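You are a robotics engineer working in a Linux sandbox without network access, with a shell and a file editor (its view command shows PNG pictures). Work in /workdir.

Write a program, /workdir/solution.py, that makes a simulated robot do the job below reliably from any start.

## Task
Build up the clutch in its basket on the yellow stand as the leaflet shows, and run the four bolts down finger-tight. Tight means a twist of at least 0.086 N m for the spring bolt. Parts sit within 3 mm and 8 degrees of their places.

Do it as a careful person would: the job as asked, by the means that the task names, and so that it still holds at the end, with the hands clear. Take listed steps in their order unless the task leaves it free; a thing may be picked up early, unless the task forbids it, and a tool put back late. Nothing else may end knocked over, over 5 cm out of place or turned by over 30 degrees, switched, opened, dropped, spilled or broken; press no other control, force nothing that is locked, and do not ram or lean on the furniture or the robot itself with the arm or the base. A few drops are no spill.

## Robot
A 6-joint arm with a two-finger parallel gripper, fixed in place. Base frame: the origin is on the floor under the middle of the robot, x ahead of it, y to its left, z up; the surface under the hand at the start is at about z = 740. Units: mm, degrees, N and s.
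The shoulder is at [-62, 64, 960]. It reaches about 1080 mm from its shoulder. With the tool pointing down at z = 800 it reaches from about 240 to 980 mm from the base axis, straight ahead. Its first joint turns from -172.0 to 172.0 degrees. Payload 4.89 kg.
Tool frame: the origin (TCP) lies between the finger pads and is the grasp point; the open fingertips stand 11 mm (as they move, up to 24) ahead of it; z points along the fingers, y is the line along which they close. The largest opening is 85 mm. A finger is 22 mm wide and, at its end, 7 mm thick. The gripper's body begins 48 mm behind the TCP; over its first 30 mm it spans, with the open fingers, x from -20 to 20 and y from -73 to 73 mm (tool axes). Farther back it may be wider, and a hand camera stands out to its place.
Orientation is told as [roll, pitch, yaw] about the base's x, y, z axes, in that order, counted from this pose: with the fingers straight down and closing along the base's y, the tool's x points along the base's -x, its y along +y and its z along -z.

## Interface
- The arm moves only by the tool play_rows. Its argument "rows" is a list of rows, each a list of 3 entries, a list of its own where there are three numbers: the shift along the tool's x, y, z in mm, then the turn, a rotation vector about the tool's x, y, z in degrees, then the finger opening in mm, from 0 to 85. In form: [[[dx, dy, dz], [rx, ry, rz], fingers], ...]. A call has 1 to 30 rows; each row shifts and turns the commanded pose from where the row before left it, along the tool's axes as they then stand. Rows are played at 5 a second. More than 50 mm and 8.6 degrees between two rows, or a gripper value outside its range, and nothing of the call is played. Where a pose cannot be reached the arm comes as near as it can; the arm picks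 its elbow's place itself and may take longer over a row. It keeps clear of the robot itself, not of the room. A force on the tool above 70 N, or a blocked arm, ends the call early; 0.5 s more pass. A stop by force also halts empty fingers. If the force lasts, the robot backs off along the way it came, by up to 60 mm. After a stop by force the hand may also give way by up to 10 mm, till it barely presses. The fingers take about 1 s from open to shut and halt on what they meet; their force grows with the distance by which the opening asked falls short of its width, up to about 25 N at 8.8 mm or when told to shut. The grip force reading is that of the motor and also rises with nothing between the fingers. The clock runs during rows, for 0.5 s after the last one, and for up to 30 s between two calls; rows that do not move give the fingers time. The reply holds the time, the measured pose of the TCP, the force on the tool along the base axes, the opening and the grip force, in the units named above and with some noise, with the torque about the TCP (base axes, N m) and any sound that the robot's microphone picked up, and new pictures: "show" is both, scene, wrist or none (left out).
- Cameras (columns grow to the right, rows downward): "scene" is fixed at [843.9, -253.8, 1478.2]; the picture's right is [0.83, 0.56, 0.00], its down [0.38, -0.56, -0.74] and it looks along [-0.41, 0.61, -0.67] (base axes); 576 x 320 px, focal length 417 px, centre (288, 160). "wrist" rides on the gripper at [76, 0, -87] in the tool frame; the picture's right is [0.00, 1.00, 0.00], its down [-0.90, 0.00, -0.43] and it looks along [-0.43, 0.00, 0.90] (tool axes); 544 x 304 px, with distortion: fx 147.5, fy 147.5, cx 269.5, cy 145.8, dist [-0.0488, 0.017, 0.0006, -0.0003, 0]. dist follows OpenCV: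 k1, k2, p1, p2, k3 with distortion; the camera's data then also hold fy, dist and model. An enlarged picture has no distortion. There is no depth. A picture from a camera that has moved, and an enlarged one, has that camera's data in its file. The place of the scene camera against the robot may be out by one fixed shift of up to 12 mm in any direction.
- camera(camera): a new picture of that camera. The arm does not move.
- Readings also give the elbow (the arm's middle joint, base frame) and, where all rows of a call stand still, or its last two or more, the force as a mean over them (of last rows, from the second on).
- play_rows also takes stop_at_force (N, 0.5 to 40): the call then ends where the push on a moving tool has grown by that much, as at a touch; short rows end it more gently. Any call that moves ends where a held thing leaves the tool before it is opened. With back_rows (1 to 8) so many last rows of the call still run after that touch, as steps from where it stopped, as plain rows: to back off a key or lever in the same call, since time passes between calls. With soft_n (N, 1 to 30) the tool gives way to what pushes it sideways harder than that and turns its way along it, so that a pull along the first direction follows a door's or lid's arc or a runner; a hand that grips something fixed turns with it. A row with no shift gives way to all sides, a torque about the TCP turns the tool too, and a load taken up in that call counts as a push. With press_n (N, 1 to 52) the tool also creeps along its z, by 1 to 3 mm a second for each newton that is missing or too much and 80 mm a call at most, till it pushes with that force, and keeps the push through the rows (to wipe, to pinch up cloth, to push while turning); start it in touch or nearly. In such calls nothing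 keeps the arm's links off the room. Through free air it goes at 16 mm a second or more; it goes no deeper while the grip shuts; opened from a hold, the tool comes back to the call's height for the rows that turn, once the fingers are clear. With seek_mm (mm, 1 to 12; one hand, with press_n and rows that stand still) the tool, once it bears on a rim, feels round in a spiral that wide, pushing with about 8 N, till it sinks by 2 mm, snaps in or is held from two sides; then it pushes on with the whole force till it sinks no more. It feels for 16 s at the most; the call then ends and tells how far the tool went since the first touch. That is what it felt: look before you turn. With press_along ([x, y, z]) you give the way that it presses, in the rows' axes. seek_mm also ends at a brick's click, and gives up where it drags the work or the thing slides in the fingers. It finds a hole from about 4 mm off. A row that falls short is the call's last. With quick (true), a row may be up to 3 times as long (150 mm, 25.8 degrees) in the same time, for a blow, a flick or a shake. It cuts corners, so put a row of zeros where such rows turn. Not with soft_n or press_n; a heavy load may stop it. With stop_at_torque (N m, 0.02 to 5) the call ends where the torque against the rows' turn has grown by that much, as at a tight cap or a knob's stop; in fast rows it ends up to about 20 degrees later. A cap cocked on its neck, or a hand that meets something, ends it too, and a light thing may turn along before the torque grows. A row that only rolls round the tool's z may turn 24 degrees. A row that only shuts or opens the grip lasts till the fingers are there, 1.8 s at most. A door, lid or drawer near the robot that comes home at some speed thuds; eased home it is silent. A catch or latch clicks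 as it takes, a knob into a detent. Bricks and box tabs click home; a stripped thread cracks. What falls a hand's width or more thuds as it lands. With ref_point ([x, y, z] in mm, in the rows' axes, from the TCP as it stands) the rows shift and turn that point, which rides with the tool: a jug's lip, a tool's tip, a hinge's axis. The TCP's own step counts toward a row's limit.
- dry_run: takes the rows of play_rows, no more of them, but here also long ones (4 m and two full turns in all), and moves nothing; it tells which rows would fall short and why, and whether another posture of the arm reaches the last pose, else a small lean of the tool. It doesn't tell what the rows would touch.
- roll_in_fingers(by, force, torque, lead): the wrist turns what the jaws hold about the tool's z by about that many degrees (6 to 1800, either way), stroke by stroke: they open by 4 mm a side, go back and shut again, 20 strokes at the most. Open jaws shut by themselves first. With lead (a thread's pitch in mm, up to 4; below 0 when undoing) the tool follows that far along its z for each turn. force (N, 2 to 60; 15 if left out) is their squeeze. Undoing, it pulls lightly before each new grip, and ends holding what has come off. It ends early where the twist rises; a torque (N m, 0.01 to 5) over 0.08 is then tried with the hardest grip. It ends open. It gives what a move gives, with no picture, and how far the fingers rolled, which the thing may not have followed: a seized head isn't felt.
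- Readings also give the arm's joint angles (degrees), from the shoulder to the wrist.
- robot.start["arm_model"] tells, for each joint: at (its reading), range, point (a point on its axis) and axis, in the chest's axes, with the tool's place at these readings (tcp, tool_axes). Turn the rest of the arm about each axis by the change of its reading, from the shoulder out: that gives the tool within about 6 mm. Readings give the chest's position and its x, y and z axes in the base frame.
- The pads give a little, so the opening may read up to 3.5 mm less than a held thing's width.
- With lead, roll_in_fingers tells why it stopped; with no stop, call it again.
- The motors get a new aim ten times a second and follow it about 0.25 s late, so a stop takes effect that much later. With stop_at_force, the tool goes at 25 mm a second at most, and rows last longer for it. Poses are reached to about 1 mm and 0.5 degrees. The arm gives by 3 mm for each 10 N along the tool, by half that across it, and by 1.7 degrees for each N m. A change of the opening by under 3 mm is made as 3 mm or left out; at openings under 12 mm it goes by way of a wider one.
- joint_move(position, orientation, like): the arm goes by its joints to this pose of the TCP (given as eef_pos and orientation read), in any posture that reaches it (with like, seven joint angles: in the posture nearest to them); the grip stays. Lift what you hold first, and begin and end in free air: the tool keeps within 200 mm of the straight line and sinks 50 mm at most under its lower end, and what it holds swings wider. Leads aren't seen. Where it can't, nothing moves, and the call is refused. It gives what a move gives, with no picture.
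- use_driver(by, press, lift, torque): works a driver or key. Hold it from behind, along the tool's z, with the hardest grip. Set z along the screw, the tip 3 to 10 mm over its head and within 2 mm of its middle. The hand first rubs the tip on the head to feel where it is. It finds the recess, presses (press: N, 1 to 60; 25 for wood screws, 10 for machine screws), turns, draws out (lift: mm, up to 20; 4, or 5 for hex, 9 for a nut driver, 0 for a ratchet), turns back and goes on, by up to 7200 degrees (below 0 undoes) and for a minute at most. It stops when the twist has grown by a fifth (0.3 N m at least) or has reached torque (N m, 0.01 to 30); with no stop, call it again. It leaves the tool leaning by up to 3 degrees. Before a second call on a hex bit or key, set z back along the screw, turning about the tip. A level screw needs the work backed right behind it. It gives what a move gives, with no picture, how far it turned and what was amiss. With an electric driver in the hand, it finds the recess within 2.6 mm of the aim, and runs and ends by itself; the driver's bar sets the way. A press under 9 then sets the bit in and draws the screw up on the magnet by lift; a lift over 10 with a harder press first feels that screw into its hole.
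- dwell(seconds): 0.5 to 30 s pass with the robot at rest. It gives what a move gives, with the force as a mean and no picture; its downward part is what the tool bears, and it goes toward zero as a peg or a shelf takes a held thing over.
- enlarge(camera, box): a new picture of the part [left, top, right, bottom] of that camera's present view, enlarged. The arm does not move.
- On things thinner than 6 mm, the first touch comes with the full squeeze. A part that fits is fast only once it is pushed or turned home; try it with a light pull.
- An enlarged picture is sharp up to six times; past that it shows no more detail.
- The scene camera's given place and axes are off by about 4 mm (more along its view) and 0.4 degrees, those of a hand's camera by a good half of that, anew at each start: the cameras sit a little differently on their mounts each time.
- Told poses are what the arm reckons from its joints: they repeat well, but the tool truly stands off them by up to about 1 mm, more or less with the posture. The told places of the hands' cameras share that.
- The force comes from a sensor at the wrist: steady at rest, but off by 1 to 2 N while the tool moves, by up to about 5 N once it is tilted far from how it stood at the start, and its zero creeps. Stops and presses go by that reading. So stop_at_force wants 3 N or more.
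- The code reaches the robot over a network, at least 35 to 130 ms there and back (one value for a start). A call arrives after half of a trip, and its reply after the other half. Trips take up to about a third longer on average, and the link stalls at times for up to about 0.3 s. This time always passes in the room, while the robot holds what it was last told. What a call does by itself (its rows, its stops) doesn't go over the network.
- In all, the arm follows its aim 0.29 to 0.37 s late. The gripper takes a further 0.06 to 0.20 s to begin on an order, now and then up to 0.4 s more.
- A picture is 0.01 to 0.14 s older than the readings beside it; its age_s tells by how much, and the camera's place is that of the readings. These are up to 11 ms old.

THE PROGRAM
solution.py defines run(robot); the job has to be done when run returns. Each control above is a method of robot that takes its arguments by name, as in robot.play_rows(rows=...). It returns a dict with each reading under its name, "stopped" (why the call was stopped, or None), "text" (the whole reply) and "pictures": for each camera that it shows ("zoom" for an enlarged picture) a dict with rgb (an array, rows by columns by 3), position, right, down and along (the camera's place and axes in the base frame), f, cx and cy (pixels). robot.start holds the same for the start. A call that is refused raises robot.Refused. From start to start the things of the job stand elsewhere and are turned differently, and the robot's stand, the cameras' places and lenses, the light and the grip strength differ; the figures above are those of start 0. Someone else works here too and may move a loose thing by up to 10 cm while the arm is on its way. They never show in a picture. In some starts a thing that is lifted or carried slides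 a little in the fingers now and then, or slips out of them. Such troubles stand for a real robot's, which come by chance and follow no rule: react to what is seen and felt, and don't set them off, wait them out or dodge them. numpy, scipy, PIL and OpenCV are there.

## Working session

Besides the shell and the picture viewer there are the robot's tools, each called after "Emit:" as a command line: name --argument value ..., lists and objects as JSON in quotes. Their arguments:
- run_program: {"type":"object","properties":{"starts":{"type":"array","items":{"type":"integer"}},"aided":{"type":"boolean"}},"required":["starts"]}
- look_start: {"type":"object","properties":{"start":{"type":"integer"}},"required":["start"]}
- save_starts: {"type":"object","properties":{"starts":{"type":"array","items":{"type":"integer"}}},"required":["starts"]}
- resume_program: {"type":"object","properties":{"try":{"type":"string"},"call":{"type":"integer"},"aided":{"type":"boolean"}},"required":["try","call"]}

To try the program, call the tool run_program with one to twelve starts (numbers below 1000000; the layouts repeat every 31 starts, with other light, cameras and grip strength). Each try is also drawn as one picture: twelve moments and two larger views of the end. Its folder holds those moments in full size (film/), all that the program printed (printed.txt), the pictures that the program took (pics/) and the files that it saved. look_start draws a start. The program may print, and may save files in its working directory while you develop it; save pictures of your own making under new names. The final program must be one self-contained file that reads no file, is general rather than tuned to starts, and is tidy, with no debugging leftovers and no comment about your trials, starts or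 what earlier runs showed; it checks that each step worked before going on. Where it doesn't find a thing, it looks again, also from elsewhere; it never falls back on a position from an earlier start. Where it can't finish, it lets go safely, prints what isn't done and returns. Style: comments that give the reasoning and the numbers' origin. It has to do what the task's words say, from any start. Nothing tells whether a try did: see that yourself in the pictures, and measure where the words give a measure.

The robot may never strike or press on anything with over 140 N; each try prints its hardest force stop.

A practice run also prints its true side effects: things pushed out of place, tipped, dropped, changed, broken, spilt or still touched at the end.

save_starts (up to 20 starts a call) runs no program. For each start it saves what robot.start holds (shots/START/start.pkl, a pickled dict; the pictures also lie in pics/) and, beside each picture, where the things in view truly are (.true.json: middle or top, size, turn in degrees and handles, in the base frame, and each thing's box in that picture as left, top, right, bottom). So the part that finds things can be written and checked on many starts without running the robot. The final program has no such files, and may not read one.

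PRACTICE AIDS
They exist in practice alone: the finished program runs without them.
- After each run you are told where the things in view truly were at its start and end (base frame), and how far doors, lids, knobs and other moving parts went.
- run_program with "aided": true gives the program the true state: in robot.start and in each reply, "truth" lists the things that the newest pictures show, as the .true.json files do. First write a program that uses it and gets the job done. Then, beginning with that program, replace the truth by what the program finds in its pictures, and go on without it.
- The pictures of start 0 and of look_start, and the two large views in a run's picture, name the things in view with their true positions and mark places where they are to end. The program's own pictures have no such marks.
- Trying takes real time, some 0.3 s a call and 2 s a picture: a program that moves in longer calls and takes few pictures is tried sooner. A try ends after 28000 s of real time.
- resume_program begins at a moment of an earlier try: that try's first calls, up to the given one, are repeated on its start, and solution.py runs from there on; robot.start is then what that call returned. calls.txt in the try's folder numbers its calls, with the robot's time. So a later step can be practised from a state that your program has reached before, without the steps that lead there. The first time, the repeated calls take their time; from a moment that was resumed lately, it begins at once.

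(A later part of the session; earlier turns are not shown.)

```bash
cd /workdir; cat src/c_bench.py
```

```text
# ---------------------------------------------------------------- the bench

CRUISE = TABLE + 140.0       # the empty hand's height on the way, with the fingertips 27 mm over the clutch
EYE_LEVEL = TABLE + 207.0    # the camera's least height for a close look: the fingertips then pass the clutch

# The camera with its bracket, and the wrist's flange, in the tool frame.
UPPER_BOXES = np.array([([38, -32, -118], [102, 32, -74]), ([-45, -45, -242], [45, 45, -100])], float)
# Extra room wanted round each of hand_boxes and UPPER_BOXES: the pads' place is known best.
ALLOWANCE = np.array([5, 0, 0, 1, 3, 3, 0, 0, 1, 3, 3, 7, 10], float)


class Sighting:
    """Something that looks like a loose part."""

    def __init__(self, kind, spot, score):
        self.kind, self.spot, self.score = kind, spot, score

    def envelope(self):
        """The room that it may take up, to within the sighting's error."""
        kind = self.kind
        radius, top = kind.radius + (4 if isinstance(kind, Turned) else 2), TABLE + 11 + kind.height
        crown = POST_CIRCLE + 6 if kind is HUB else 0
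        return self.spot * [1, 1, 0] + shell([(0, TABLE + 19), (radius, TABLE + 19), (crown, top)], spacing=5)


def board_fixtures(left):
    """Points on a board's edge and on what is fixed to it, in the board's frame. The left one has
    three pairs of rails and the washer's pedestal; the right one two pairs and nine pegs."""
    points = [BOARD_EDGES[:, :3], repeated(4, line([BOARD_HALF, -150, BOARD_TOP], [BOARD_HALF, 150, BOARD_TOP], 150))[:, :3]]
    for x, y in [(-75, 75), (-75, -75), (75, 75)] if left else [(75, 75), (75, -75)]:
        points += [sheet([x - 52, y + rail - 3, 17], 104 * X, 6 * Y, 3) for rail in (-25, 25)]
    if left:
        points.append(shell([(12, 17), (10, 17), (10, 21), (0, 21)]))
    else:
        for i in (-1, 0, 1):
            for j in (-1, 0, 1):
                radius, top = [(8.0, 23), (7.0, 25), (5.5, 17)][abs(i) + abs(j)]
                points.append(shell([(radius, 11), (radius, top), (0, top)], (48 * i - 75, 48 * j - 75), 1.5))
    return np.vstack(points)


STAND_BODY = np.vstack([sheet([-75, -75, 14], 150 * X, 150 * Y, 3),
                        shell([(69, GEAR_TOP), (59, FLOOR), (59, RIM), (53.5, RIM), (53.5, FLOOR)], spacing=2.5),
                        shell([(53, FLOOR), (11, FLOOR), (11, SHAFT_TOP), (0, SHAFT_TOP)], spacing=4)])


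def best_square(plan, layer, seen, half, yaws, inset, allowed=1.0):
    """Score and pose of the square whose rim, inset wide, best has the layer inside and not outside."""
    x, y = plan.offsets(1.45 * half + 20)
    found = []
    for yaw in yaws:
        c, s = heading(yaw)[:2]
        out = np.maximum(np.abs(c * x + s * y), np.abs(c * y - s * x)) - half
        score = plan.mean(layer, seen, (out < 0) & (out > -inset)) - plan.mean(layer, seen, (out > 0) & (out < 14))
        i, j = np.unravel_index((score * allowed).argmax(), score.shape)
        found.append((score[i, j], level([*plan.xy[i, j], TABLE], yaw)))
    return max(found, key=lambda t: t[0])


class Bench:
    """What stands where, and how to get about among it."""

    def __init__(self, arm, eyes):
        self.arm, self.eyes = arm, eyes
        self.stand = self.frame = None       # frame: at the stand, x along the boards, y toward the leaflet
        self.boards, self.fixed, self.leaflet = [], np.empty((0, 3)), np.empty((0, 3))
        self.loose, self.doubted = [], []    # sightings: those believed, and those that led to nothing
        self.fitted = []                     # (kind, pose in the stand's frame)
        self.surveys = 0
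        self.outdated = False                # things may have moved since the last survey
        self.astray = False                  # the part in turn may lie on the clutch or against it

    # ---- getting about

    def camera_at(self, eye, yaw, lean=0.0):
        """The tool pose that puts the camera at eye."""
        R = pointing(yaw, lean)
        return pose(eye - R @ CAMERA_AT, R)

    def stops(self, goal, height):
        """The corners of a way to goal, at that height or over it. Places beside the leaflet
        are left and reached straight from the front."""
        far = apart(self.arm.p, goal[:3, 3]) > 150
        ends = [shifted(T, max(0.0, height - T[2, 3]) * Z) for T in (self.arm.aim, goal)]
        fronts = [shifted(T, -far * max(0.0, carry(inverse(self.frame), T[:3, 3])[1] - 40) * self.frame[:3, 1])
                  for T in ends]
        return [ends[0], *fronts, ends[1]]

    def travel(self, goal):
        """Up, across and down, unless it is a short way high over the bench."""
        short = apart(self.arm.p, goal[:3, 3]) < 150 and min(self.arm.p[2], goal[2, 3]) > CRUISE - 25
        self.arm.move(*([] if short else self.stops(goal, CRUISE)), goal)

    def haul(self, goal, grip):
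        """Carries a part to goal no higher than need be, so that it hasn't far to fall if it slips:
        40 mm over the boards, which clears all that lies flat, and 9 mm over anything taller."""
        arm, stops = self.arm, self.stops(goal, 0.0)
        tall = self.obstacles((arm.p + goal[:3, 3]) / 2)
        tall = tall[tall[:, 2] > TABLE + 40]
        tree = cKDTree(tall[:, :2])
        load = np.vstack([carry(grip.H, grip.kind.body[::5])]
                         + [corners_of(*box) for box in np.vstack([hand_boxes(grip.width), UPPER_BOXES])])

        def height(T):
            points = np.vstack([carry(T, load), arm.wrist(T)[0] - 60 * Z])
            below = [tall[near, 2].max(initial=TABLE + 40) for near in tree.query_ball_point(points[:, :2], 25)]
            return T[2, 3] + max(0.0, (below - points[:, 2]).max() + 9)
        way = stops[:1] + [arm.within_reach(T) for a, b in zip(stops, stops[1:]) for T in arm.leg(a, b, 25)]
        heights = np.maximum.accumulate([height(T) for T in way + way[-1:]])[1:]      # it climbs a row early
        arm.move(*[shifted(T, (z - T[2, 3]) * Z) for T, z in zip(way, heights)], goal)

    @property
    def stack(self):
        """How high the basket is filled."""
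        return max([FLOOR] + [T[2, 3] + kind.face for kind, T in self.fitted if isinstance(kind, Disc)])

    def ground(self, points):
        """The height of the table, board, stand or stack under each point."""
        height = np.zeros(np.shape(points)[:-1])
        for T, half, top in [(board, BOARD_HALF, BOARD_TOP) for board in self.boards] + [(self.stand, 75, STAND_TOP)]:
            height[(np.abs(carry(inverse(T), points)[..., :2]) < half).all(-1)] = top
        height[np.linalg.norm((points - self.stand[:3, 3])[..., :2], axis=-1) < 54] = self.stack
        return self.stand[2, 3] + height

    def obstacles(self, near, leave_out=lambda sighting: False):
        clutch = np.vstack([STAND_BODY] + [carry(T, kind.body) for kind, T in self.fitted])
        points = np.vstack([self.fixed, self.leaflet, carry(self.stand, clutch)]
                           + [s.envelope() for s in self.loose if not leave_out(s)])
        # Only tall things matter beyond the fingers' reach, as the hand leans by 63 degrees at most.
        distance = np.hypot(*(points - near)[:, :2].T)
        return points[(distance < 400) & (points[:, 2] - TABLE > 0.25 * (distance - 130))]

    def clearance(self, T, openings, points):
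        """By how much the hand at T, at these openings, stays clear of the points and the ground."""
        wrist, beyond = self.arm.wrist(T)
        if beyond is not None or wrist[:, 2].min() < TABLE + 125:      # its housings are up to 60 mm in radius
            return -np.inf
        if angle_between(wrist[2] - wrist[0], T[:3, 0]) > 150:         # the last joint has +-175 degrees
            return -np.inf
        local, tall = carry(inverse(T), points), points[points[:, 2] > TABLE + 55][::5]
        least = np.linalg.norm(tall[:, None] - wrist, axis=2).min(initial=np.inf) - 70
        for opening in openings:
            for (low, high), allowance in zip(np.vstack([hand_boxes(opening), UPPER_BOXES]), ALLOWANCE):
                corners = carry(T, corners_of(low, high))
                if (corners[:, 2] - self.ground(corners)).min() < allowance + 0.3:
                    return -np.inf
                gaps = np.maximum(low - local, local - high)
                gaps = gaps[gaps.max(1) < allowance + 12]
                if len(gaps):
                    inside = np.minimum(gaps.max(1), 0)
                    least = min(least, (np.linalg.norm(np.maximum(gaps, 0), axis=1) + inside).min() - allowance)
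        return least

    # ---- finding the stand, the boards and the leaflet

    def spot_stand(self, view):
        """Where a yellow ring of the stand's size surrounds something that isn't yellow; else None."""
        plan = Plan(self.arm.shoulder, 1100, 4.0)
        yellow, seen = plan.lay([view], TABLE + STAND_TOP, lambda v: v.hue["gold"])
        rim, middle, beyond = (plan.mean(yellow, seen, plan.band(*r)) for r in ((68, 82), (0, 50), (112, 130)))
        peaks = plan.peaks(rim - 2 * middle - 2 * beyond, 0.05, 100)
        return np.append(peaks[0][1], TABLE) if peaks else None

    def stand_guesses(self):
        """From the scene camera first, then from the hand camera looking all round."""
        arm = self.arm
        yield self.spot_stand(View(arm.robot.start["pictures"]["scene"]))
        for turn in (0, -90, 90, -160):
            arm.move(pose(arm.p, pointing(arm.azimuth(arm.p) + turn)))
            yield self.spot_stand(self.eyes.look(arm.p - 300 * Z, 1000))
            yield self.spot_stand(View(arm.robot.camera(camera="scene")["pictures"]["scene"]))

    def stand_near(self, guess):
        """Looks down on the guess from 430 mm. Returns the stand's pose, a wide and a near view; else None."""
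        self.arm.move(self.camera_at(guess + 430 * Z, self.arm.azimuth(guess)))
        wide = self.eyes.look(guess, 1000)
        guess = self.spot_stand(wide)
        if guess is not None:
            view, plan = self.eyes.look(guess, 150), Plan(guess, 140, 1.5)
            score, stand = best_square(plan, *plan.lay([view], TABLE + STAND_TOP, lambda v: v.hue["gold"]),
                                       75, range(0, 90, 2), 6)
            if score > 0.3:
                return stand, wide, view
        return None

    def follow_stand(self):
        """The stand is not fixed to the table. Finds it again, with what is in it, if it has been shifted."""
        self.arm.rise(max(0.0, CRUISE + 60 - self.arm.p[2]), step=35)
        found = self.stand_near(self.stand[:3, 3])
        if not found:
            raise Trouble("the yellow stand is lost from sight")
        stand, _, view = found
        stand = level([*stand[:2, 3], self.stand[2, 3]], yaw_of(self.stand) + wrap(yaw_of(stand) - yaw_of(self.stand), 90))
        self.stand, _ = fit([view], STAND_EDGES, stand, [5, 5, 0.01, 0.01, 0.01, 3], (5, 3, 1.5))

    def find_stand(self):
        arm, eyes = self.arm, self.eyes
        arm.opening = 85.0
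        arm.rise(max(0.0, TABLE + 340 - arm.p[2]), step=35)      # the leaflet stands 270 mm high
        found = next(filter(None, (self.stand_near(guess) for guess in self.stand_guesses() if guess is not None)), None)
        if not found:
            raise Trouble("the yellow stand was not found")
        stand, wide, view = found
        floor = view.sample(view.smooth, view.project(carry(stand, arc(25, FLOOR)[None, :, :3])))
        eyes.white = np.median(floor[0], axis=0)
        # The boards lie to the stand's sides, and the robot stands in front of it.
        wood = materials(wide.smooth, eyes.white)["wood"]

        def boards_beside(frame):
            points = carry(frame, np.vstack([sheet([x, -130, BOARD_TOP], 200 * X, 200 * Y, 10) for x in (-360, 160)]))
            points = points[wide.sees(points)]
            return wide.sample(wood, wide.project(points)[None]).mean() if len(points) else 0.0
        frames = [stand @ level((0, 0, 0), yaw) for yaw in range(0, 360, 90)]
        self.frame = max((F for F in frames if carry(inverse(F), arm.shoulder)[1] < 0), key=boards_beside)
        self.stand = self.frame
        self.calibrate()

    def calibrate(self):
        """Finds how the hand camera sits on its mount, together with the stand's pose, from five
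        views with the hand turned and leaning. A touch on the shaft ties the heights to the fingertips."""
        arm, eyes, views = self.arm, self.eyes, []
        top, azimuth = carry(self.stand, SHAFT_TOP * Z), arm.azimuth(self.stand[:3, 3])
        for turn, lean, height, back in ((0, 0, 230, 0), (-100, 0, 150, 0), (100, 0, 150, 0),
                                         (50, 22, 130, 110), (-40, -18, 160, 20)):
            arm.move(self.camera_at(top + height * Z - back * heading(azimuth + turn), azimuth + turn, lean))
            views.append(eyes.look(top - 25 * Z, 85))
        arm.opening = 0.0
        arm.move(pose(top + 90 * Z, pointing(azimuth)), pose(top + 36 * Z, pointing(azimuth)))
        if not arm.feel(-20 * Z):
            raise Trouble("the shaft was not where the pictures showed it")
        table = arm.p[2] - tip_reach(0) - SHAFT_TOP
        arm.opening = 17.0
        arm.rise(70, step=12)
        fingers = eyes.look(arm.p - 20 * Z, 30)

        edges = np.vstack([STAND_EDGES, SHAFT_EDGES])
        x = np.r_[np.zeros(6), self.stand[:3, 3], yaw_of(self.stand)]

        def misses(x):
            # The priors are the stated errors of the mount, and the touch's 0.2 mm.
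            parts = [x[:3] / 3, x[3:6] / 0.3, np.full(25, (x[8] - table) / 1.0)]
            for view, points, target, normal in matches:
                view.mend(x[:6])
                parts.append(((view.project(carry(level(x[6:9], x[9]), points)) - target) * normal).sum(1))
            return np.concatenate(parts)
        for reach in (14, 8, 5, 3, 2, 2):
            matches = []
            for view in views:
                view.mend(x[:6])
                seen = edges[view.sees(carry(level(x[6:9], x[9]), edges[:, :3]))]
                target, normal, found = find_edges(view, placed(level(x[6:9], x[9]), seen), reach)
                matches.append((view, seen[found, :3], target[found], normal[found]))
            x = least_squares(misses, x, loss="cauchy", f_scale=max(0.4, reach / 6)).x
        if np.median(np.abs(misses(x))) > 0.6:
            raise Trouble("the views of the stand do not agree")
        eyes.mount, self.stand = x[:6], level(x[6:9], x[9])
        fingers.mend(eyes.mount)
        eyes.find_pads(fingers)

    def find_furniture(self, views):
        plan = Plan(self.frame[:3, 3], 620, 3.0)
        local = carry(inverse(self.frame), plan.points(TABLE))
        wood, seen = plan.lay(views, TABLE + BOARD_TOP, lambda v: v.hue["wood"])
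        self.boards, fixed = [], []
        for side in (-1, 1):
            allowed = np.hypot(local[..., 0] - 270 * side, local[..., 1]) < 190
            score, board = best_square(plan, wood, seen, BOARD_HALF, yaw_of(self.frame) + np.arange(-24, 25, 2), 14, allowed)
            if score < 0.4:
                raise Trouble("a board was not found")
            board[2, 3] = self.stand[2, 3]
            board, _ = fit(views, BOARD_EDGES, board, [9, 9, 0.01, 0.01, 0.01, 3], (8, 4, 2, 1.5))
            self.boards.append(board)
            fixed.append(carry(board, board_fixtures(side < 0)))
        self.fixed = np.vstack(fixed)
        self.frame = level(self.stand[:3, 3], bearing(self.boards[0][:3, 0] + self.boards[1][:3, 0]))

        # The leaflet's foot is a 425 mm line with white paper behind it and none before it.
        paper, seen = plan.lay(views, TABLE, lambda v: v.hue["grey"])
        allowed = (np.abs(local[..., 0]) < 250) & (local[..., 1] > 90) & (local[..., 1] < 330)
        x, y = plan.offsets(260)
        found = []
        for yaw in yaw_of(self.frame) + np.arange(-30, 31, 2):
            c, s = heading(yaw)[:2]
            along, behind = np.abs(c * x + s * y), c * y - s * x
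            inside = (along < 212) & (behind > 0) & (behind < 12)
            score = plan.mean(paper, seen, inside) - plan.mean(paper, seen, (along < 240) & (np.abs(behind) < 12) & ~inside)
            found += [(peak, level([*xy, TABLE], yaw)) for peak, xy in plan.peaks(np.float32(score * allowed), 0.3, 200)[:1]]
        if found:      # it leans back by 145 mm over its height of 265 mm
            foot = max(found, key=lambda t: t[0])[1]
            self.leaflet = carry(foot, sheet([-220, -3, 0], 440 * X, np.array([0, 148, 272]), 8))

    # ---- finding the parts

    def survey(self):
        """Looks the bench over from four places, which differ from one survey to the next,
        and lists the loose parts."""
        views, yaw = [], yaw_of(self.frame)
        if abs(wrap(yaw - self.arm.azimuth(self.stand[:3, 3]))) > 90:
            yaw += 180
        x_shift, y_shift = ((0, -20), (110, -100), (-90, 30), (60, -170))[self.surveys % 4]
        self.surveys += 1
        stops = [carry(self.frame, [x + x_shift, y_shift, 0]) for x in (-390, -130, 130, 390)]
        for stop in stops[::1 if apart(stops[0], self.arm.p) < apart(stops[-1], self.arm.p) else -1]:
            self.arm.opening = 85.0
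            self.travel(self.camera_at(stop + 330 * Z - 40 * heading(yaw), yaw))
            middle = stop - y_shift * self.frame[:3, 1]
            views += [self.eyes.look(middle + aside * self.frame[:3, 1], 140) for aside in (-140, 130)]
        if not len(self.fixed):
            self.find_furniture(views)
        self.list_parts(views)
        self.outdated = False

    def list_parts(self, views):
        """The best sightings of each kind that is still to be fitted. Large parts come first,
        since their holes and shadows can pass for small ones."""
        self.loose = []
        for kind in KINDS:
            left = kind.count - sum(fitted is kind for fitted, _ in self.fitted)
            if left:
                for sighting in sorted((s for view in views for s in self.sightings(kind, view)), key=lambda s: -s.score):
                    listed = sum(s.kind is kind for s in self.loose)
                    if listed < left and not self.explained(sighting):
                        self.loose.append(sighting)

    def sightings(self, kind, view):
        height, width = view.rgb.shape[:2]
        plan = Plan(view.at_height([width / 2, height / 2], TABLE), 330, 2.0 if kind.radius > 30 else 1.5)
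        z = TABLE + 17
        if kind in (BOLT, PIN):      # the stand has the one's colour and its gear the other's
            plan.blind = np.abs(carry(inverse(self.stand), plan.points(z))[..., :2]).max(2) < 79
        for score, xy in plan.peaks(kind.rate(plan, view, z), kind.least, max(9, kind.radius / 2)):
            # A steep view tells the place better than a slanting one.
            yield Sighting(kind, np.append(xy, z), score * -view.ray(view.project([*xy, z]))[2] * self.trust(kind, xy))

    def trust(self, kind, spot):
        """Falls with each time that a sighting there has led to nothing."""
        return 0.4 ** sum(other.kind is kind and apart(other.spot, spot) < 12 for other in self.doubted)

    def explained(self, sighting):
        """Whether a sighting is nothing new: listed already, the clutch or the leaflet."""
        kind, spot = sighting.kind, sighting.spot
        for other in self.loose:
            solid = other.kind in (WASHER, HUB, PLATE)
            if (other.kind is kind or solid) and apart(spot, other.spot) < max(15, other.kind.radius):
                return True
        if len(self.leaflet):
            along, back = unit(self.leaflet[1] - self.leaflet[0]), spot - self.leaflet[0]
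            depth = back @ np.cross(Z, along)
            if depth > -8 and -0.6 * depth < back @ along < 440 + 0.6 * depth:
                return True
        x, y, _ = carry(inverse(self.frame), spot)
        return abs(x) > 620 or abs(y) > 400 or np.hypot(x, y) < (70 if kind is SPRING else 45)

    def next_sighting(self, kind):
        """Takes the likeliest part of that kind off the list; one that has gone astray comes first."""
        stray = self.search_clutch(kind) if self.astray else None
        if stray:
            return stray
        if self.outdated or not any(s.kind is kind for s in self.loose):
            self.survey()
        sighting = max((s for s in self.loose if s.kind is kind), key=lambda s: s.score, default=None)
        self.astray = sighting is None
        if sighting is None:
            raise Trouble("no %s is in sight" % kind.name)
        self.loose.remove(sighting)
        return sighting

    def search_clutch(self, kind):
        """A sighting of a part that lies on the clutch or against it, where a survey is blind; else None."""
        centre = carry(self.stand, (self.stack + 20) * Z)
        views = self.close_views(centre, 150 if isinstance(kind, Disc) else 110)
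        if isinstance(kind, Disc):
            T, share = kind.locate(views, centre, self.ground, within=105)
            found = [Sighting(kind, carry(T, kind.middle), share)] if share > SURE else []
        else:
            plan = Plan(centre, 100, 1.5)
            found = [Sighting(kind, np.append(xy, z), score) for z in TABLE + np.arange(8, 100, 6)
                     for score, xy in plan.peaks(sum(kind.rate(plan, view, z) for view in views) / 3, kind.least, 9)]
        return max((s for s in found if self.trust(kind, s.spot) > 0.1),
                   key=lambda s: s.score * self.trust(kind, s.spot), default=None)

    def look(self, point, radius):
        """A view without the colours of the stand, its gear and the small parts that have been fitted."""
        view = self.eyes.look(point, radius)
        clutch = view.cover(carry(self.stand, arc(56, RIM)[:, :3]))
        for hue, points in (("gold", corners_of([-77, -77, 0], [77, 77, STAND_TOP + 1])),
                            ("dark", shell([(71, STAND_TOP), (71, GEAR_TOP), (60, RIM)], spacing=6))):
            view.hue[hue] *= 1 - view.cover(carry(self.stand, points)) * (1 - clutch)
        for kind, T in self.fitted:
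            if isinstance(kind, Turned):
                view.hue[kind.hue] *= 1 - view.cover(carry(self.stand @ T, 1.15 * (kind.body - kind.middle) + kind.middle))
        return view

    def close_views(self, point, window):
        """Three views of a point, from its sides and from the near side. The hand is turned to keep
        clear of the leaflet, and tipped about the point where the arm can't reach over it."""
        arm, options = self.arm, []
        points, across = self.obstacles(point), heading(bearing(point - arm.shoulder) + 90)
        above = np.append(point[:2], max(EYE_LEVEL, point[2] + 180))
        ways = product((0, 12, -12, 24, -24, -34, -44), (0, -45, 45, -90, 90, -135, 135))
        for tip, turn in sorted(ways, key=lambda way: abs(way[0]) + abs(way[1]) / 8):
            yaw = arm.azimuth(point) + turn
            tipped = pose(point, spin(tip * across)) @ pose(-point)
            poses = [tipped @ self.camera_at(above + aside * heading(yaw + 90) - back * heading(yaw), yaw)
                     for aside, back in ((-85, 0), (0, 70), (85, 0))]
            options.append((min(self.clearance(T, [85.0], points) for T in poses), poses))
            if options[-1][0] > 6:
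                break
        room, poses = max(options, key=lambda option: option[0])
        if room < 0:
            raise Trouble("there is no room to look")
        views = []
        for T in poses[::1 if apart(poses[0][:3, 3], arm.p) < apart(poses[-1][:3, 3], arm.p) else -1]:
            arm.opening = 85.0
            self.travel(T)
            views.append(self.look(point, window))
        return views

    def neighbours(self, kind, T, views):
        """Points that all views show in a small part's colour, other than those of the part at T."""
        middle = carry(T, kind.height / 2 * Z)
        plan = Plan(middle, kind.window, 1.5)
        points = np.vstack([plan.points(z).reshape(-1, 3) for z in np.arange(3, 38, 2.0) + self.stand[2, 3]])
        points = points[points[:, 2] > self.ground(points)]
        found = []
        for other in (SPRING, BOLT, PIN):
            keep = points
            if other is not SPRING:      # shadows, the stand and the washer share the others' colours
                spots = [s.spot for s in self.loose if s.kind is other] + [np.zeros(3)]
                keep = keep[cKDTree(np.array(spots)[:, :2]).query(keep[:, :2])[0] < 22]
            votes = np.zeros(len(keep))
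            for view in views:
                pixels = np.clip(view.project(keep).round().astype(int), 0, np.array(view.rgb.shape[1::-1]) - 1)
                shown = other.mask(view, middle)[pixels[:, 1], pixels[:, 0]] > 0.5
                seen = view.sees(keep)
                votes += np.where(seen, np.where(shown, 1, -9), 0)
            found.append(keep[votes >= 2])
        found = np.vstack(found)
        # The views leave a peak over the part itself; it lies within the part's outline from above.
        own = cKDTree(carry(T, kind.body)[:, :2]).query(found[:, :2])[0] < 2.5
        if isinstance(kind, Turned):
            hull = cv2.convexHull(np.float32(carry(T, kind.body)[:, :2]))
            own |= np.array([cv2.pointPolygonTest(hull, xy, True) > -1.5 for xy in found[:, :2].tolist()], bool)
        return found[~own]

    def free_spots(self, near):
        """Places on the boards with at least 35 mm of bare wood all round, the nearest good ones first."""
        points = np.vstack([self.fixed, carry(self.stand, STAND_BODY)] + [s.envelope() for s in self.loose])
        spots = np.vstack([carry(board, sheet([-110, -110, BOARD_TOP], 220 * X, 220 * Y, 12)) for board in self.boards])
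        room = cKDTree(points[:, :2]).query(spots[:, :2])[0]
        merit, chosen = np.minimum(room, 60) - 0.03 * np.linalg.norm(spots - near, axis=1), []
        for i in np.argsort(-merit):
            if room[i] > 35 and len(chosen) < 3 and all(apart(spots[i], other) > 60 for other in chosen):
                chosen.append(spots[i])
        return chosen
```

```bash
cd /workdir; cat src/d_job.py
```

```text
# ---------------------------------------------------------------- taking up and putting down

LEANS = (-62.0, 42.0)      # farther over, the gripper's body or the camera comes down on the bench
ROOM = 3.0                 # more room than this round the fingers is no gain
HOVER = 24.0               # from this high the camera sees past a held part to what lies under it


def turns(T, step):
    return [T @ level((0, 0, 0), yaw) for yaw in range(0, 360, step)]


def alike(T, poses, distance):
    """How many of the poses lie within that distance and 35 degrees of T."""
    return sum(np.linalg.norm((T - other)[:3, 3]) < distance
               and np.linalg.norm(spin_of(T[:3, :3].T @ other[:3, :3])) < 35 for other in poses)


def lowest_finger(R, width):
    """The height of the fingers' lowest corner over the TCP, with the tool's axes at R."""
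    boxes = hand_boxes(width)
    return np.minimum(boxes[:, 0] * R[2], boxes[:, 1] * R[2]).sum(1).min()


def ways_to_rest(grip):
    """[(rank, lean)]: the hand's leans at which a held small part can be set down in one of its
    rests. The last way leaves it as it lay."""
    kind, ways = grip.kind, []
    upright = np.degrees(np.arctan2(-grip.H[0, 2], -grip.H[2, 2]))
    for (rank, rest), side in product(enumerate(() if grip.rough else kind.rests), (-1, 1)):
        wanted = wrap(upright + side * rest)
        lean = float(np.clip(wanted, *LEANS))
        if abs(lean - wanted) < 3.5:
            R = pointing(0, lean)
            if lowest_finger(R, grip.width) > (carry(grip.H, kind.body) @ R[2]).min() + 0.8:
                ways.append((rank, lean))
    return ways + [(len(kind.rests), np.degrees(np.arctan2(-grip.tool[2, 0], -grip.tool[2, 2])))]


class Hand:
    def __init__(self, bench):
        self.bench, self.arm, self.eyes = bench, bench.arm, bench.eyes
        self.held = None       # the Grip in use
        self.missed = []       # tool poses that got no hold
        self.rested = []       # tool poses at which the part in turn has been set down
        self.homes = {}        # for each kind of large part, where one was last taken up lying flat

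    def inspect(self, sighting):
        kind, bench = sighting.kind, self.bench
        views = bench.close_views(sighting.spot, kind.window)
        T, share = kind.locate(views, sighting.spot, bench.ground)
        if share < SURE:
            bench.doubted.append(sighting)
            raise Trouble("no %s is where one was seen" % kind.name)
        if isinstance(kind, Disc) and tilt_of(T) < 2.5:
            T = level(T[:3, 3], yaw_of(T))
        return T, views

    def choose_grip(self, kind, T, views):
        """The best hold with room for the hand. One that needs a change of grip counts much less."""
        bench, middle, options = self.bench, carry(T, kind.middle), []
        points = np.vstack([bench.neighbours(kind, T, views), bench.obstacles(
            middle, lambda s: isinstance(s.kind, Turned) and apart(s.spot, middle) < kind.window - 12)])
        for grip in kind.grips(T) + kind.rough_grips(T):
            merit = grip.merit - 0.3 * self.twist(grip.tool) - 3 * alike(grip.tool, self.missed, 6)
            if not grip.for_seat:
                merit -= 4 + 5 * min(ways_to_rest(grip))[0]
            options.append((merit, grip))
        top, chosen = -np.inf, None
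        for merit, grip in sorted(options, key=lambda option: -option[0]):
            if merit + ROOM <= top:
                break
            if self.arm.reaches(shifted(grip.tool, 32 * Z)):
                room = bench.clearance(grip.tool, (grip.width, grip.opening), points)
                if room > 0 and merit + min(room, ROOM) > top:
                    top, chosen = merit + min(room, ROOM), grip
        if chosen is None:
            bench.doubted.append(Sighting(kind, middle, 0.0))
            raise Trouble("there is no room to grip the %s" % kind.name)
        return chosen

    def twist(self, tool):
        """How far the wrist is turned from the middle of its range, in quarter turns."""
        return abs(wrap(bearing(tool[:3, 1]) - 90 - self.arm.azimuth(tool[:3, 3]))) / 90

    def pick(self, grip):
        """A last look from just above shows whether the part is still there, and takes out
        the error that the arm has in this posture."""
        arm, kind = self.arm, grip.kind
        up = grip.part[:3, 2] if isinstance(kind, Disc) else Z
        self.missed.append(grip.tool)
        arm.opening = max(grip.opening, 40.0)
        self.bench.travel(shifted(grip.tool, 32 * up))
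        middle = carry(grip.part, kind.middle)
        view = self.bench.look(middle, kind.radius + 14)
        T, share = best([kind.refit([view], grip.part @ level((0, 0, 0), roll), [2, 2, 0.1, 0.3, 0.3, 0.5])
                         for roll in kind.rolls])
        if share < 0.4:
            raise Trouble("the %s has moved" % kind.name)
        tool = shifted(grip.tool, carry(T, kind.middle) - middle)
        arm.opening = grip.opening
        arm.move_exactly(shifted(tool, 24 * up))
        touched = arm.feel(((tool[:3, 3] - arm.p) @ up - grip.beyond) * up)
        left = (arm.p - tool[:3, 3]) @ up
        if touched and left > 1.5:
            raise Trouble("the fingers met something on their way to the %s" % kind.name)
        grip.H = shifted(grip.H, -left * up @ tool[:3, :3])
        if not (3 if grip.rough else grip.width - 3.5) < arm.fingers(0) < grip.width + 3.5:
            raise Trouble("the fingers did not close on the %s" % kind.name)
        self.missed.pop()
        self.held, grip.width, self.bench.astray = grip, arm.width, False
        if kind not in self.homes or tilt_of(grip.part) < 1 and apart(middle, self.bench.stand[:3, 3]) > 140:
            self.homes[kind] = grip.part
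        arm.rise(24, step=6)

    def in_hand(self, view):
        """Takes the held part's pose from a picture, since it shifts as the fingers shut and may slide."""
        grip, arm = self.held, self.arm
        if abs(arm.width - grip.width) > 3.5:
            raise Trouble("the %s has slipped" % grip.kind.name)
        pads, fits = pose((tip_reach(grip.width) - 4) * Z), []
        for swings in ((0,), (-7, 7, -14, 14, -22, 22)):
            for turn, shift, roll in product(swings, (0, -1.5, 1.5, -3, 3, -5, 5), grip.kind.rolls):
                slid = pads @ pose(shift * X, spin(turn * Y)) @ inverse(pads) @ grip.H @ level((0, 0, 0), roll)
                T, share = grip.kind.snap([view], arm.T @ slid, [1.5, 1.5, 0.7, 1.5, 1.5, 8])
                fits.append((T, share - 0.01 * abs(shift) - 0.012 * abs(turn)))
            T, share = best(fits)
            if share > 0.6:
                break
        if share < SURE:
            raise Trouble("the %s has slid in the fingers" % grip.kind.name)
        before, grip.H = grip.H, inverse(arm.T) @ T
        if angle_between(before[:3, 2], grip.H[:3, 2]) > 6:
            raise Trouble("the %s has swung in the fingers" % grip.kind.name)

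    def let_go(self, by=7.0):
        """Opens just enough and rises straight up."""
        arm, self.held = self.arm, None
        arm.fingers(arm.width + by)
        arm.rise(28)

    def resting_place(self):
        """The tool pose that sets the held small part down, with room to take it up again."""
        grip, bench, options = self.held, self.bench, []
        kind = grip.kind
        rank, lean = min(ways_to_rest(grip), key=lambda way: (way[0], abs(way[1])))
        for spot in bench.free_spots(self.bench.stand[:3, 3]):
            points = bench.obstacles(spot)
            for yaw in range(0, 360, 30):
                T = pose(R=pointing(yaw, lean)) @ grip.H
                T = shifted(T, spot - [*carry(T, kind.middle)[:2], carry(T, kind.body)[:, 2].min()])
                tool = T @ inverse(grip.H)
                # It is taken up again by its top, and may have rolled some way by then.
                R = pointing(bearing(T[:3, 2]), -55) if tilt_of(T) > 20 else pointing(self.arm.azimuth(spot))
                again = pose(spot + 12 * Z - 30 * R[:, 2], R)
                ways = [again @ pose(-20 * Z), shifted(again, 35 * Z), again, shifted(tool, 35 * Z), shifted(tool, 2 * Z)]
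                room = min(bench.clearance(way, [26.0], points) for way in ways)
                options.append((min(room, 8) - max(self.twist(tool), self.twist(again)) - apart(spot, self.arm.p) / 300
                                - 4 * alike(tool, self.rested, 40), tool))
        merit, tool = max(options, key=lambda option: option[0], default=(-np.inf, None))
        if merit < -20:
            raise Trouble("there is no free spot for the %s" % kind.name)
        self.rested.append(tool)
        return tool

    def handiest(self, poses):
        """Of these poses for the held part, the one that best suits the wrist and keeps it off the leaflet."""
        def merit(T):
            tool = T @ inverse(self.held.H)
            return min(self.bench.clearance(tool, [self.held.opening], self.bench.leaflet), 10) - self.twist(tool)
        return max(poses, key=merit)

    def set_down(self):
        """Puts a small part on a free spot and a large one back where it belongs."""
        arm, grip = self.arm, self.held
        kind = grip.kind
        if isinstance(kind, Disc):
            hover = self.handiest(turns(shifted(self.homes[kind], HOVER * Z), 45)) @ inverse(grip.H)
        else:
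            hover = shifted(self.resting_place(), HOVER * Z)
        self.bench.haul(hover, grip)
        if not arm.feel(-(HOVER - 3) * Z):
            arm.feel(-9 * Z, force=3.0, step=1.0)
        self.bench.loose.append(Sighting(kind, carry(arm.T @ grip.H, kind.middle), 2.0))
        self.let_go()

    def recover(self):
        """Gets the hand up and empty after a mishap."""
        arm, bench = self.arm, self.bench
        bench.outdated = True
        arm.play([], rest=3)
        if self.held and arm.width < 1.5:
            self.held, bench.astray = None, apart(arm.p, bench.stand[:3, 3]) < 190
        if not self.held and arm.opening == 0:
            arm.fingers(arm.width + 7 if arm.width > 1.5 else 14)
        arm.rise(max(0.0, CRUISE - arm.p[2]), step=12)
        if self.held:
            self.set_down()

    # ---- fitting

    def aim(self, goals, height, mark, window):
        """Brings the held part that high over one of the goals and returns the goal as a picture
        from there shows it. mark = (pose, edges) of what the part is to go on. Goals and mark
        are given in the stand's frame."""
        grip, bench = self.held, self.bench
        for _ in range(2):
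            hover = self.handiest([shifted(bench.stand @ goal, height * Z) for goal in goals])
            goal = inverse(bench.stand) @ shifted(hover, -height * Z)
            bench.haul(hover @ inverse(grip.H), grip)
            view = self.eyes.look(carry(bench.stand @ goal, 0.7 * height * Z), window)
            self.in_hand(view)
            T, share = fit([view], mark[1], bench.stand @ mark[0], [1.5, 1.5, 0.01, 0.01, 0.01, 0.3], (3, 1.5, 0.6))
            if share > 0.35:
                return T @ inverse(mark[0]) @ goal
            bench.follow_stand()
        raise Trouble("the %s's place can't be made out" % grip.kind.name)

    def insert(self, goals, entry, mark, window, slack=4.0, beyond=4.0, seek=0.0):
        """Lowers the held part to a goal, whose guide it meets entry mm higher up. Where it
        stops over slack mm short, it feels round for the guide, up to seek mm to the sides."""
        arm, grip = self.arm, self.held
        for _ in range(2):
            tool = self.aim(goals, entry + HOVER, mark, window) @ inverse(grip.H)
            arm.move_exactly(shifted(tool, (entry + 8) * Z))
            arm.feel((tool[2, 3] - beyond - arm.p[2]) * Z, step=3.0)
            if seek and arm.p[2] - tool[2, 3] > slack:
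                arm.seek(seek)
            if arm.p[2] - tool[2, 3] <= slack and arm.width > grip.width - 3.5:
                return
            arm.rise(tool[2, 3] + entry + 8 - arm.p[2], step=5)
        raise Trouble("the %s does not go on" % grip.kind.name)

    def steer(self, T, seat):
        """Slides and turns a ring at T, which has caught on the basket's rim or the hub's ribs, into
        line with its seat. The open fingertips press on its face, one of them on its high side."""
        arm = self.arm
        azimuth = arm.azimuth(T[:3, 3])
        yaw = azimuth + (wrap(bearing(T[:3, 2]) + 90 - azimuth, 180) if tilt_of(T) > 1 else 0)
        arm.opening = 83.0      # 1 mm outside the ribs
        self.bench.travel(pose(T[:3, 3] + (tip_reach(83) + 32) * Z, pointing(yaw)))
        arm.feel(-34 * Z)
        # 1.5 mm deeper is a push of 5 N. The hand stays at that height, so as not to follow the ring in.
        turn, start = wrap(yaw_of(seat) - yaw_of(T), 45), arm.p - 1.5 * Z
        way = [(t, t * turn) for t in np.linspace(0, 1, 12)] + [(1, turn + 3 * np.sin(i * np.pi / 6)) for i in range(13)]
        arm.play([pose(start + t * (seat - T)[:3, 3] * [1, 1, 0], pointing(yaw + by)) for t, by in way],
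                 stop_at_force=20)
        arm.rise(40, step=12)


# ---------------------------------------------------------------- the job
# Poses in the clutch are given in the stand's frame.

STAND_MARK = (np.eye(4), STAND_EDGES)
TRIES = 12      # for each step


class Job:
    def __init__(self, robot):
        self.arm = Arm(robot)
        self.eyes = Eyes(self.arm)
        self.bench = Bench(self.arm, self.eyes)
        self.hand = Hand(self.bench)
        self.hub = self.plate = None      # their poses, once fitted
        self.steered = 0                  # how often the ring in turn has been found caught
        self.bolt_in_post = False

    def steps(self):
        """In the leaflet's order."""
        steps = [("find the stand", self.bench.find_stand), ("find the parts", self.bench.survey),
                 ("fit the thrust washer", self.fit_washer), ("fit the hub", self.fit_hub)]
        height = FLOOR + WASHER.height + HUB.face
        for kind in (FRICTION, STEEL, FRICTION, STEEL, FRICTION):
            steps.append(("fit a " + kind.name, partial(self.fit_ring, kind, height)))
            height += kind.height
        steps += [("fit the pressure plate", partial(self.fit_plate, height)),
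                  ("find the small parts", self.bench.survey)]
        steps += [("fit a spring", partial(self.fit_spring, post)) for post in range(4)]
        steps += [("fit a bolt and run it down", partial(self.fit_bolt, post)) for post in (0, 2, 1, 3)]
        return steps + [("fit the lifter pin", self.fit_pin)]

    def at_post(self, post, z):
        """A pose on that post's axis, z over the hub's underside, with x along the posts' circle."""
        return self.hub @ level(POSTS[post] + z * Z, bearing(POSTS[post]) + 90)

    def fetch(self, kind, seat):
        """Takes up such a part so that it can be fitted; tells whether that is still needed, since one
        that has slipped may have fallen into place. A part that lies badly is first set down better
        on a free spot; a bolt that stands on its head needs that twice."""
        hand, seat = self.hand, self.bench.stand @ seat
        for _ in range(5):
            T, views = hand.inspect(self.bench.next_sighting(kind))
            off = carry(T, kind.middle) - carry(seat, kind.middle)
            tilt = min(tilt_of(T), 180 - tilt_of(T)) if kind is SPRING else tilt_of(T)
            if np.hypot(*off[:2]) < 3 and abs(off[2]) < PLAY and tilt < 10:
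                return False
            if isinstance(kind, Ring) and np.hypot(*off[:2]) < 8 and tilt < 15:
                self.steered += 1
                if self.steered % 3:      # every third time it is taken out and put in anew
                    hand.steer(T, seat)
                    return False
            hand.pick(hand.choose_grip(kind, T, views))
            if hand.held.for_seat:
                return True
            hand.set_down()
        raise Trouble("the %s does not come to lie well" % kind.name)

    def look_in(self, kind, seat):
        """Two views of a part's seat."""
        bench, views = self.bench, []
        point = carry(bench.stand @ seat, kind.height / 2 * Z)
        for turn in (-45, 45):
            yaw = self.arm.azimuth(point) + turn
            self.arm.opening = 85.0
            bench.travel(bench.camera_at(np.append(point[:2], EYE_LEVEL + 10) - 45 * heading(yaw), yaw))
            views.append(bench.look(point, kind.radius + 16))
        return views

    def seen_on(self, kind, seat, views, deeper=0.0):
        """The part's pose, if the views show it on its seat or up to deeper mm under that."""
        stand = self.bench.stand
        T, share = best([kind.refit(views, stand @ seat @ level(z * Z, roll), [2, 2, 2, 1, 1, 6])
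                         for z in np.arange(-deeper, 6.1, 3) for roll in kind.rolls])
        T = inverse(stand) @ T
        self.bench.astray = share < 0.5 or not -deeper - PLAY < T[2, 3] - seat[2, 3] < PLAY
        if self.bench.astray:
            raise Trouble("the %s is not seen in its place" % kind.name)
        return T

    def confirm(self, kind, seat, views=None):
        """Books the part as fitted if it is seen on its seat, and returns its pose."""
        T = self.seen_on(kind, seat, views or self.look_in(kind, seat))
        T, self.steered, self.hand.rested = level([*T[:2, 3], seat[2, 3]], yaw_of(T)), 0, []
        self.bench.fitted.append((kind, T))
        return T

    def fit_washer(self):
        seat = pose(FLOOR * Z)
        if self.fetch(WASHER, seat):
            # The fingertips reach the floor first, which leaves the washer up to 2 mm over it.
            # If it catches on the shaft's shoulder, it finds its own way down once it is free.
            self.hand.insert(turns(shifted(seat, Z), 45), SHAFT_TOP - FLOOR, STAND_MARK, 100, slack=17)
            self.hand.let_go()
        self.confirm(WASHER, seat)

    def fit_hub(self):
        seat = pose((FLOOR + WASHER.height) * Z)
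        if self.fetch(HUB, seat):
            self.hand.insert(turns(seat, 90), RIM - seat[2, 3], STAND_MARK, 100, seek=3)
            self.hand.let_go(9)
        self.hub = self.confirm(HUB, seat)

    def fit_ring(self, kind, height):
        """The fingers don't fit between hub and basket with a ring in them, so it is let go just over
        them, in line with the basket's slots (friction) or the hub's ribs (steel), and slides home."""
        hand = self.hand
        guide, top = (np.eye(4), self.hub[2, 3] + DRUM_TOP) if kind is FRICTION else (self.hub, RIM)
        seat = level([*guide[:2, 3], height], yaw_of(guide))
        if self.fetch(kind, seat):
            H = hand.held.H
            below = max(0.0, -inverse(H)[2, 3] - lowest_finger(H[:3, :3].T, hand.held.width))
            # Turned so that the inner finger comes between two posts.
            goal = seat @ level((top + 0.7 + below - height) * Z, -45 * round(bearing(H[1, :3]) / 45))
            hand.insert(turns(goal, 90), 4, STAND_MARK, 100, slack=2.5, beyond=0.0)
            hand.let_go(6)
        self.confirm(kind, seat)

    def fit_plate(self, height):
        seat = level([*self.hub[:2, 3], height], yaw_of(self.hub))
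        if self.fetch(PLATE, seat):
            self.hand.insert(turns(seat, 90), self.hub[2, 3] + POST_TOP - height, STAND_MARK, 100, seek=3)
            self.hand.let_go()
        views, stand = self.look_in(PLATE, seat), self.bench.stand
        self.plate = self.confirm(PLATE, seat, views)
        # The hub has some play on its shaft, and the posts may have shifted under the plate.
        posts, _ = fit(views, POST_EDGES, stand @ self.hub, [1, 1, 0.01, 0.01, 0.01, 2], (2, 1, 0.5))
        self.hub = inverse(stand) @ posts

    def post_mark(self, post):
        return self.at_post(post, POST_TOP), np.vstack([arc(3.15, 0, 24), arc(4.5, 0, 24)])

    def fit_spring(self, post):
        seat = self.at_post(post, 25)      # on the pressure plate
        if self.fetch(SPRING, seat):
            self.hand.insert(turns(seat, 180), POST_TOP - 25, self.post_mark(post), 32, slack=6, seek=3)
            self.hand.let_go()
        self.confirm(SPRING, seat)

    def fit_bolt(self, post):
        """A bolt sinks 6 mm into its post, and six turns of its 1 mm thread bring it home."""
        loose, tight = (self.at_post(post, POST_TOP - depth) for depth in (6, 12))
        if not self.bolt_in_post and self.fetch(BOLT, loose):
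            self.hand.insert(turns(loose, 180), 6, self.post_mark(post), 32, slack=3, seek=3)
            self.hand.let_go()
        self.bolt_in_post = False
        bolt = self.seen_on(BOLT, loose, self.look_in(BOLT, loose), deeper=6.0)
        self.bolt_in_post = True
        self.run_down(self.bench.stand @ level([*loose[:2, 3], min(bolt[2, 3], loose[2, 3])], yaw_of(bolt)))
        self.confirm(BOLT, tight)
        self.bolt_in_post = False

    def run_down(self, bolt):
        """Rolls the bolt by its head, with the fingertips 2 mm over its flange, to 1.5 times the twist asked
        for. The hand turns about the told TCP, so that is what goes on the bolt's axis."""
        arm = self.arm
        spot = carry(bolt, (18.5 + tip_reach(12)) * Z)
        azimuth = arm.azimuth(spot)
        tool = pose(spot, pointing(azimuth + wrap(yaw_of(bolt) - 90 - azimuth, 60))) @ arm.pads
        arm.opening = 22.0
        self.bench.travel(shifted(tool, 24 * Z))
        arm.move_exactly(shifted(tool, 14 * Z))
        arm.feel(-14 * Z)
        tight = False
        for _ in range(5):      # a call ends after a minute, with two and a half turns done
            reply = arm.read(arm.robot.roll_in_fingers(by=1800, force=15, torque=0.13, lead=1.0))
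            arm.aim, arm.opening = arm.T, arm.width
            tight = "rose to the torque" in (reply["stopped"] or "")
            if tight:
                break
        arm.rise(28)
        if not tight:
            raise Trouble("the bolt does not get tight")

    def fit_pin(self):
        seat = shifted(self.plate, 10 * Z)
        if self.fetch(PIN, seat):
            # The fingers pass between the bolts' heads but not their flanges, so the pin drops its last 8 mm.
            self.hand.insert(turns(shifted(seat, 8 * Z), 90), 4, (self.plate, BOSS_EDGES), 32,
                             slack=2.5, beyond=0.0, seek=3)
            self.hand.let_go(4)
        self.confirm(PIN, seat)

    def attempt(self, step):
        """Tries a step until it has worked; returns the last trouble if it never does."""
        trouble = None
        for _ in range(TRIES):
            try:
                if trouble:
                    print("Trying again: %s." % trouble)
                    self.hand.recover()
                return step()
            except (Trouble, self.arm.robot.Refused) as error:
                trouble = error
        return trouble

    def run(self):
        steps = self.steps()
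        while steps:
            trouble = self.attempt(steps[0][1])
            if trouble:
                print("Stopped, as %s. Not done: %s." % (trouble, ", ".join(name for name, _ in steps)))
                self.attempt(self.hand.recover)
                break
            steps.pop(0)
        self.attempt(partial(self.arm.rise, 60, 25))


def run(robot):
    Job(robot).run()
```

```bash
cd /workdir; sed -n 1,200p runs/020_start11/log.txt | cut -c1-260 | grep -n -A40 "^\[107" | head -60; ls runs/020_start11; cat runs/020_start11/calls.txt | sed -n 110,130p | cut -c1-220
```

```text
26:[107 402] survey thru(247,449 0.95) hub(230,313 0.93) fric(76,361 0.85) fric(70,513 0.79) fric(222,517 0.63) stee(761,376 1.00) stee(757,528 0.81) pres(621,516 1.08) spri(731,278 0.90) spri(518,512 0.85) spri(502,511 0.83) spri(609,282 0.77) bolt(636,368 0.91)
27-[113 426]  locate thrust washer [247. 449.] -> [250.7 451.4 749.5] y0.0 t0.9 mid [250.7 451.4 750.5] 0.76 TRUE [251.0, 450.0, 750.0] y-6.0 t0 z[749.0, 751.0]
28-[113 426]  grip yaw -255 lean -0 w38.0 seat True merit -13.0 H [-7.   0.  23.2] askew 0
29-[119 443] STOPPED stopped in row 1: the force on the tool passed its limit at  [253.9, 445.3, 774.6] of 1 since pick 341.6
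30-[119 443] STOPS 1, the hardest at 70 N stopped in row 1: the force on the tool passed its limit at 70 N (the readings are from after the stop); the commanded pose is now the measured one
31-[119 443] TROUBLE the fingers did not close on the thrust washer | last best ('[250.7 451.5 749.4] y15.0 t0.1', np.float64(0.86))
32-[120 443] STOPPED stopped in row 2: the held thing left the tool; the commande [253.1, 444.5, 775.9] of 3 since pick 342.4
33-[120 443] TROUBLE the part slipped out of the fingers | last best ('[250.7 451.5 749.4] y15.0 t0.1', np.float64(0.86))
34-[126 454] END
calls.txt
film
film.png
log.pkl
log.txt
pics
printed.txt
solution.py
110 424.0 s play_rows
111 424.1 s enlarge
112 426.5 s play_rows
113 426.7 s enlarge
114 435.1 s play_rows
115 435.2 s enlarge
116 437.2 s play_rows
117 438.6 s play_rows
118 440.9 s play_rows
119 442.6 s play_rows
120 443.4 s play_rows
121 444.8 s play_rows
122 446.1 s play_rows
123 449.5 s play_rows
124 450.9 s play_rows
125 452.2 s play_rows
126 454.4 s play_rows
```

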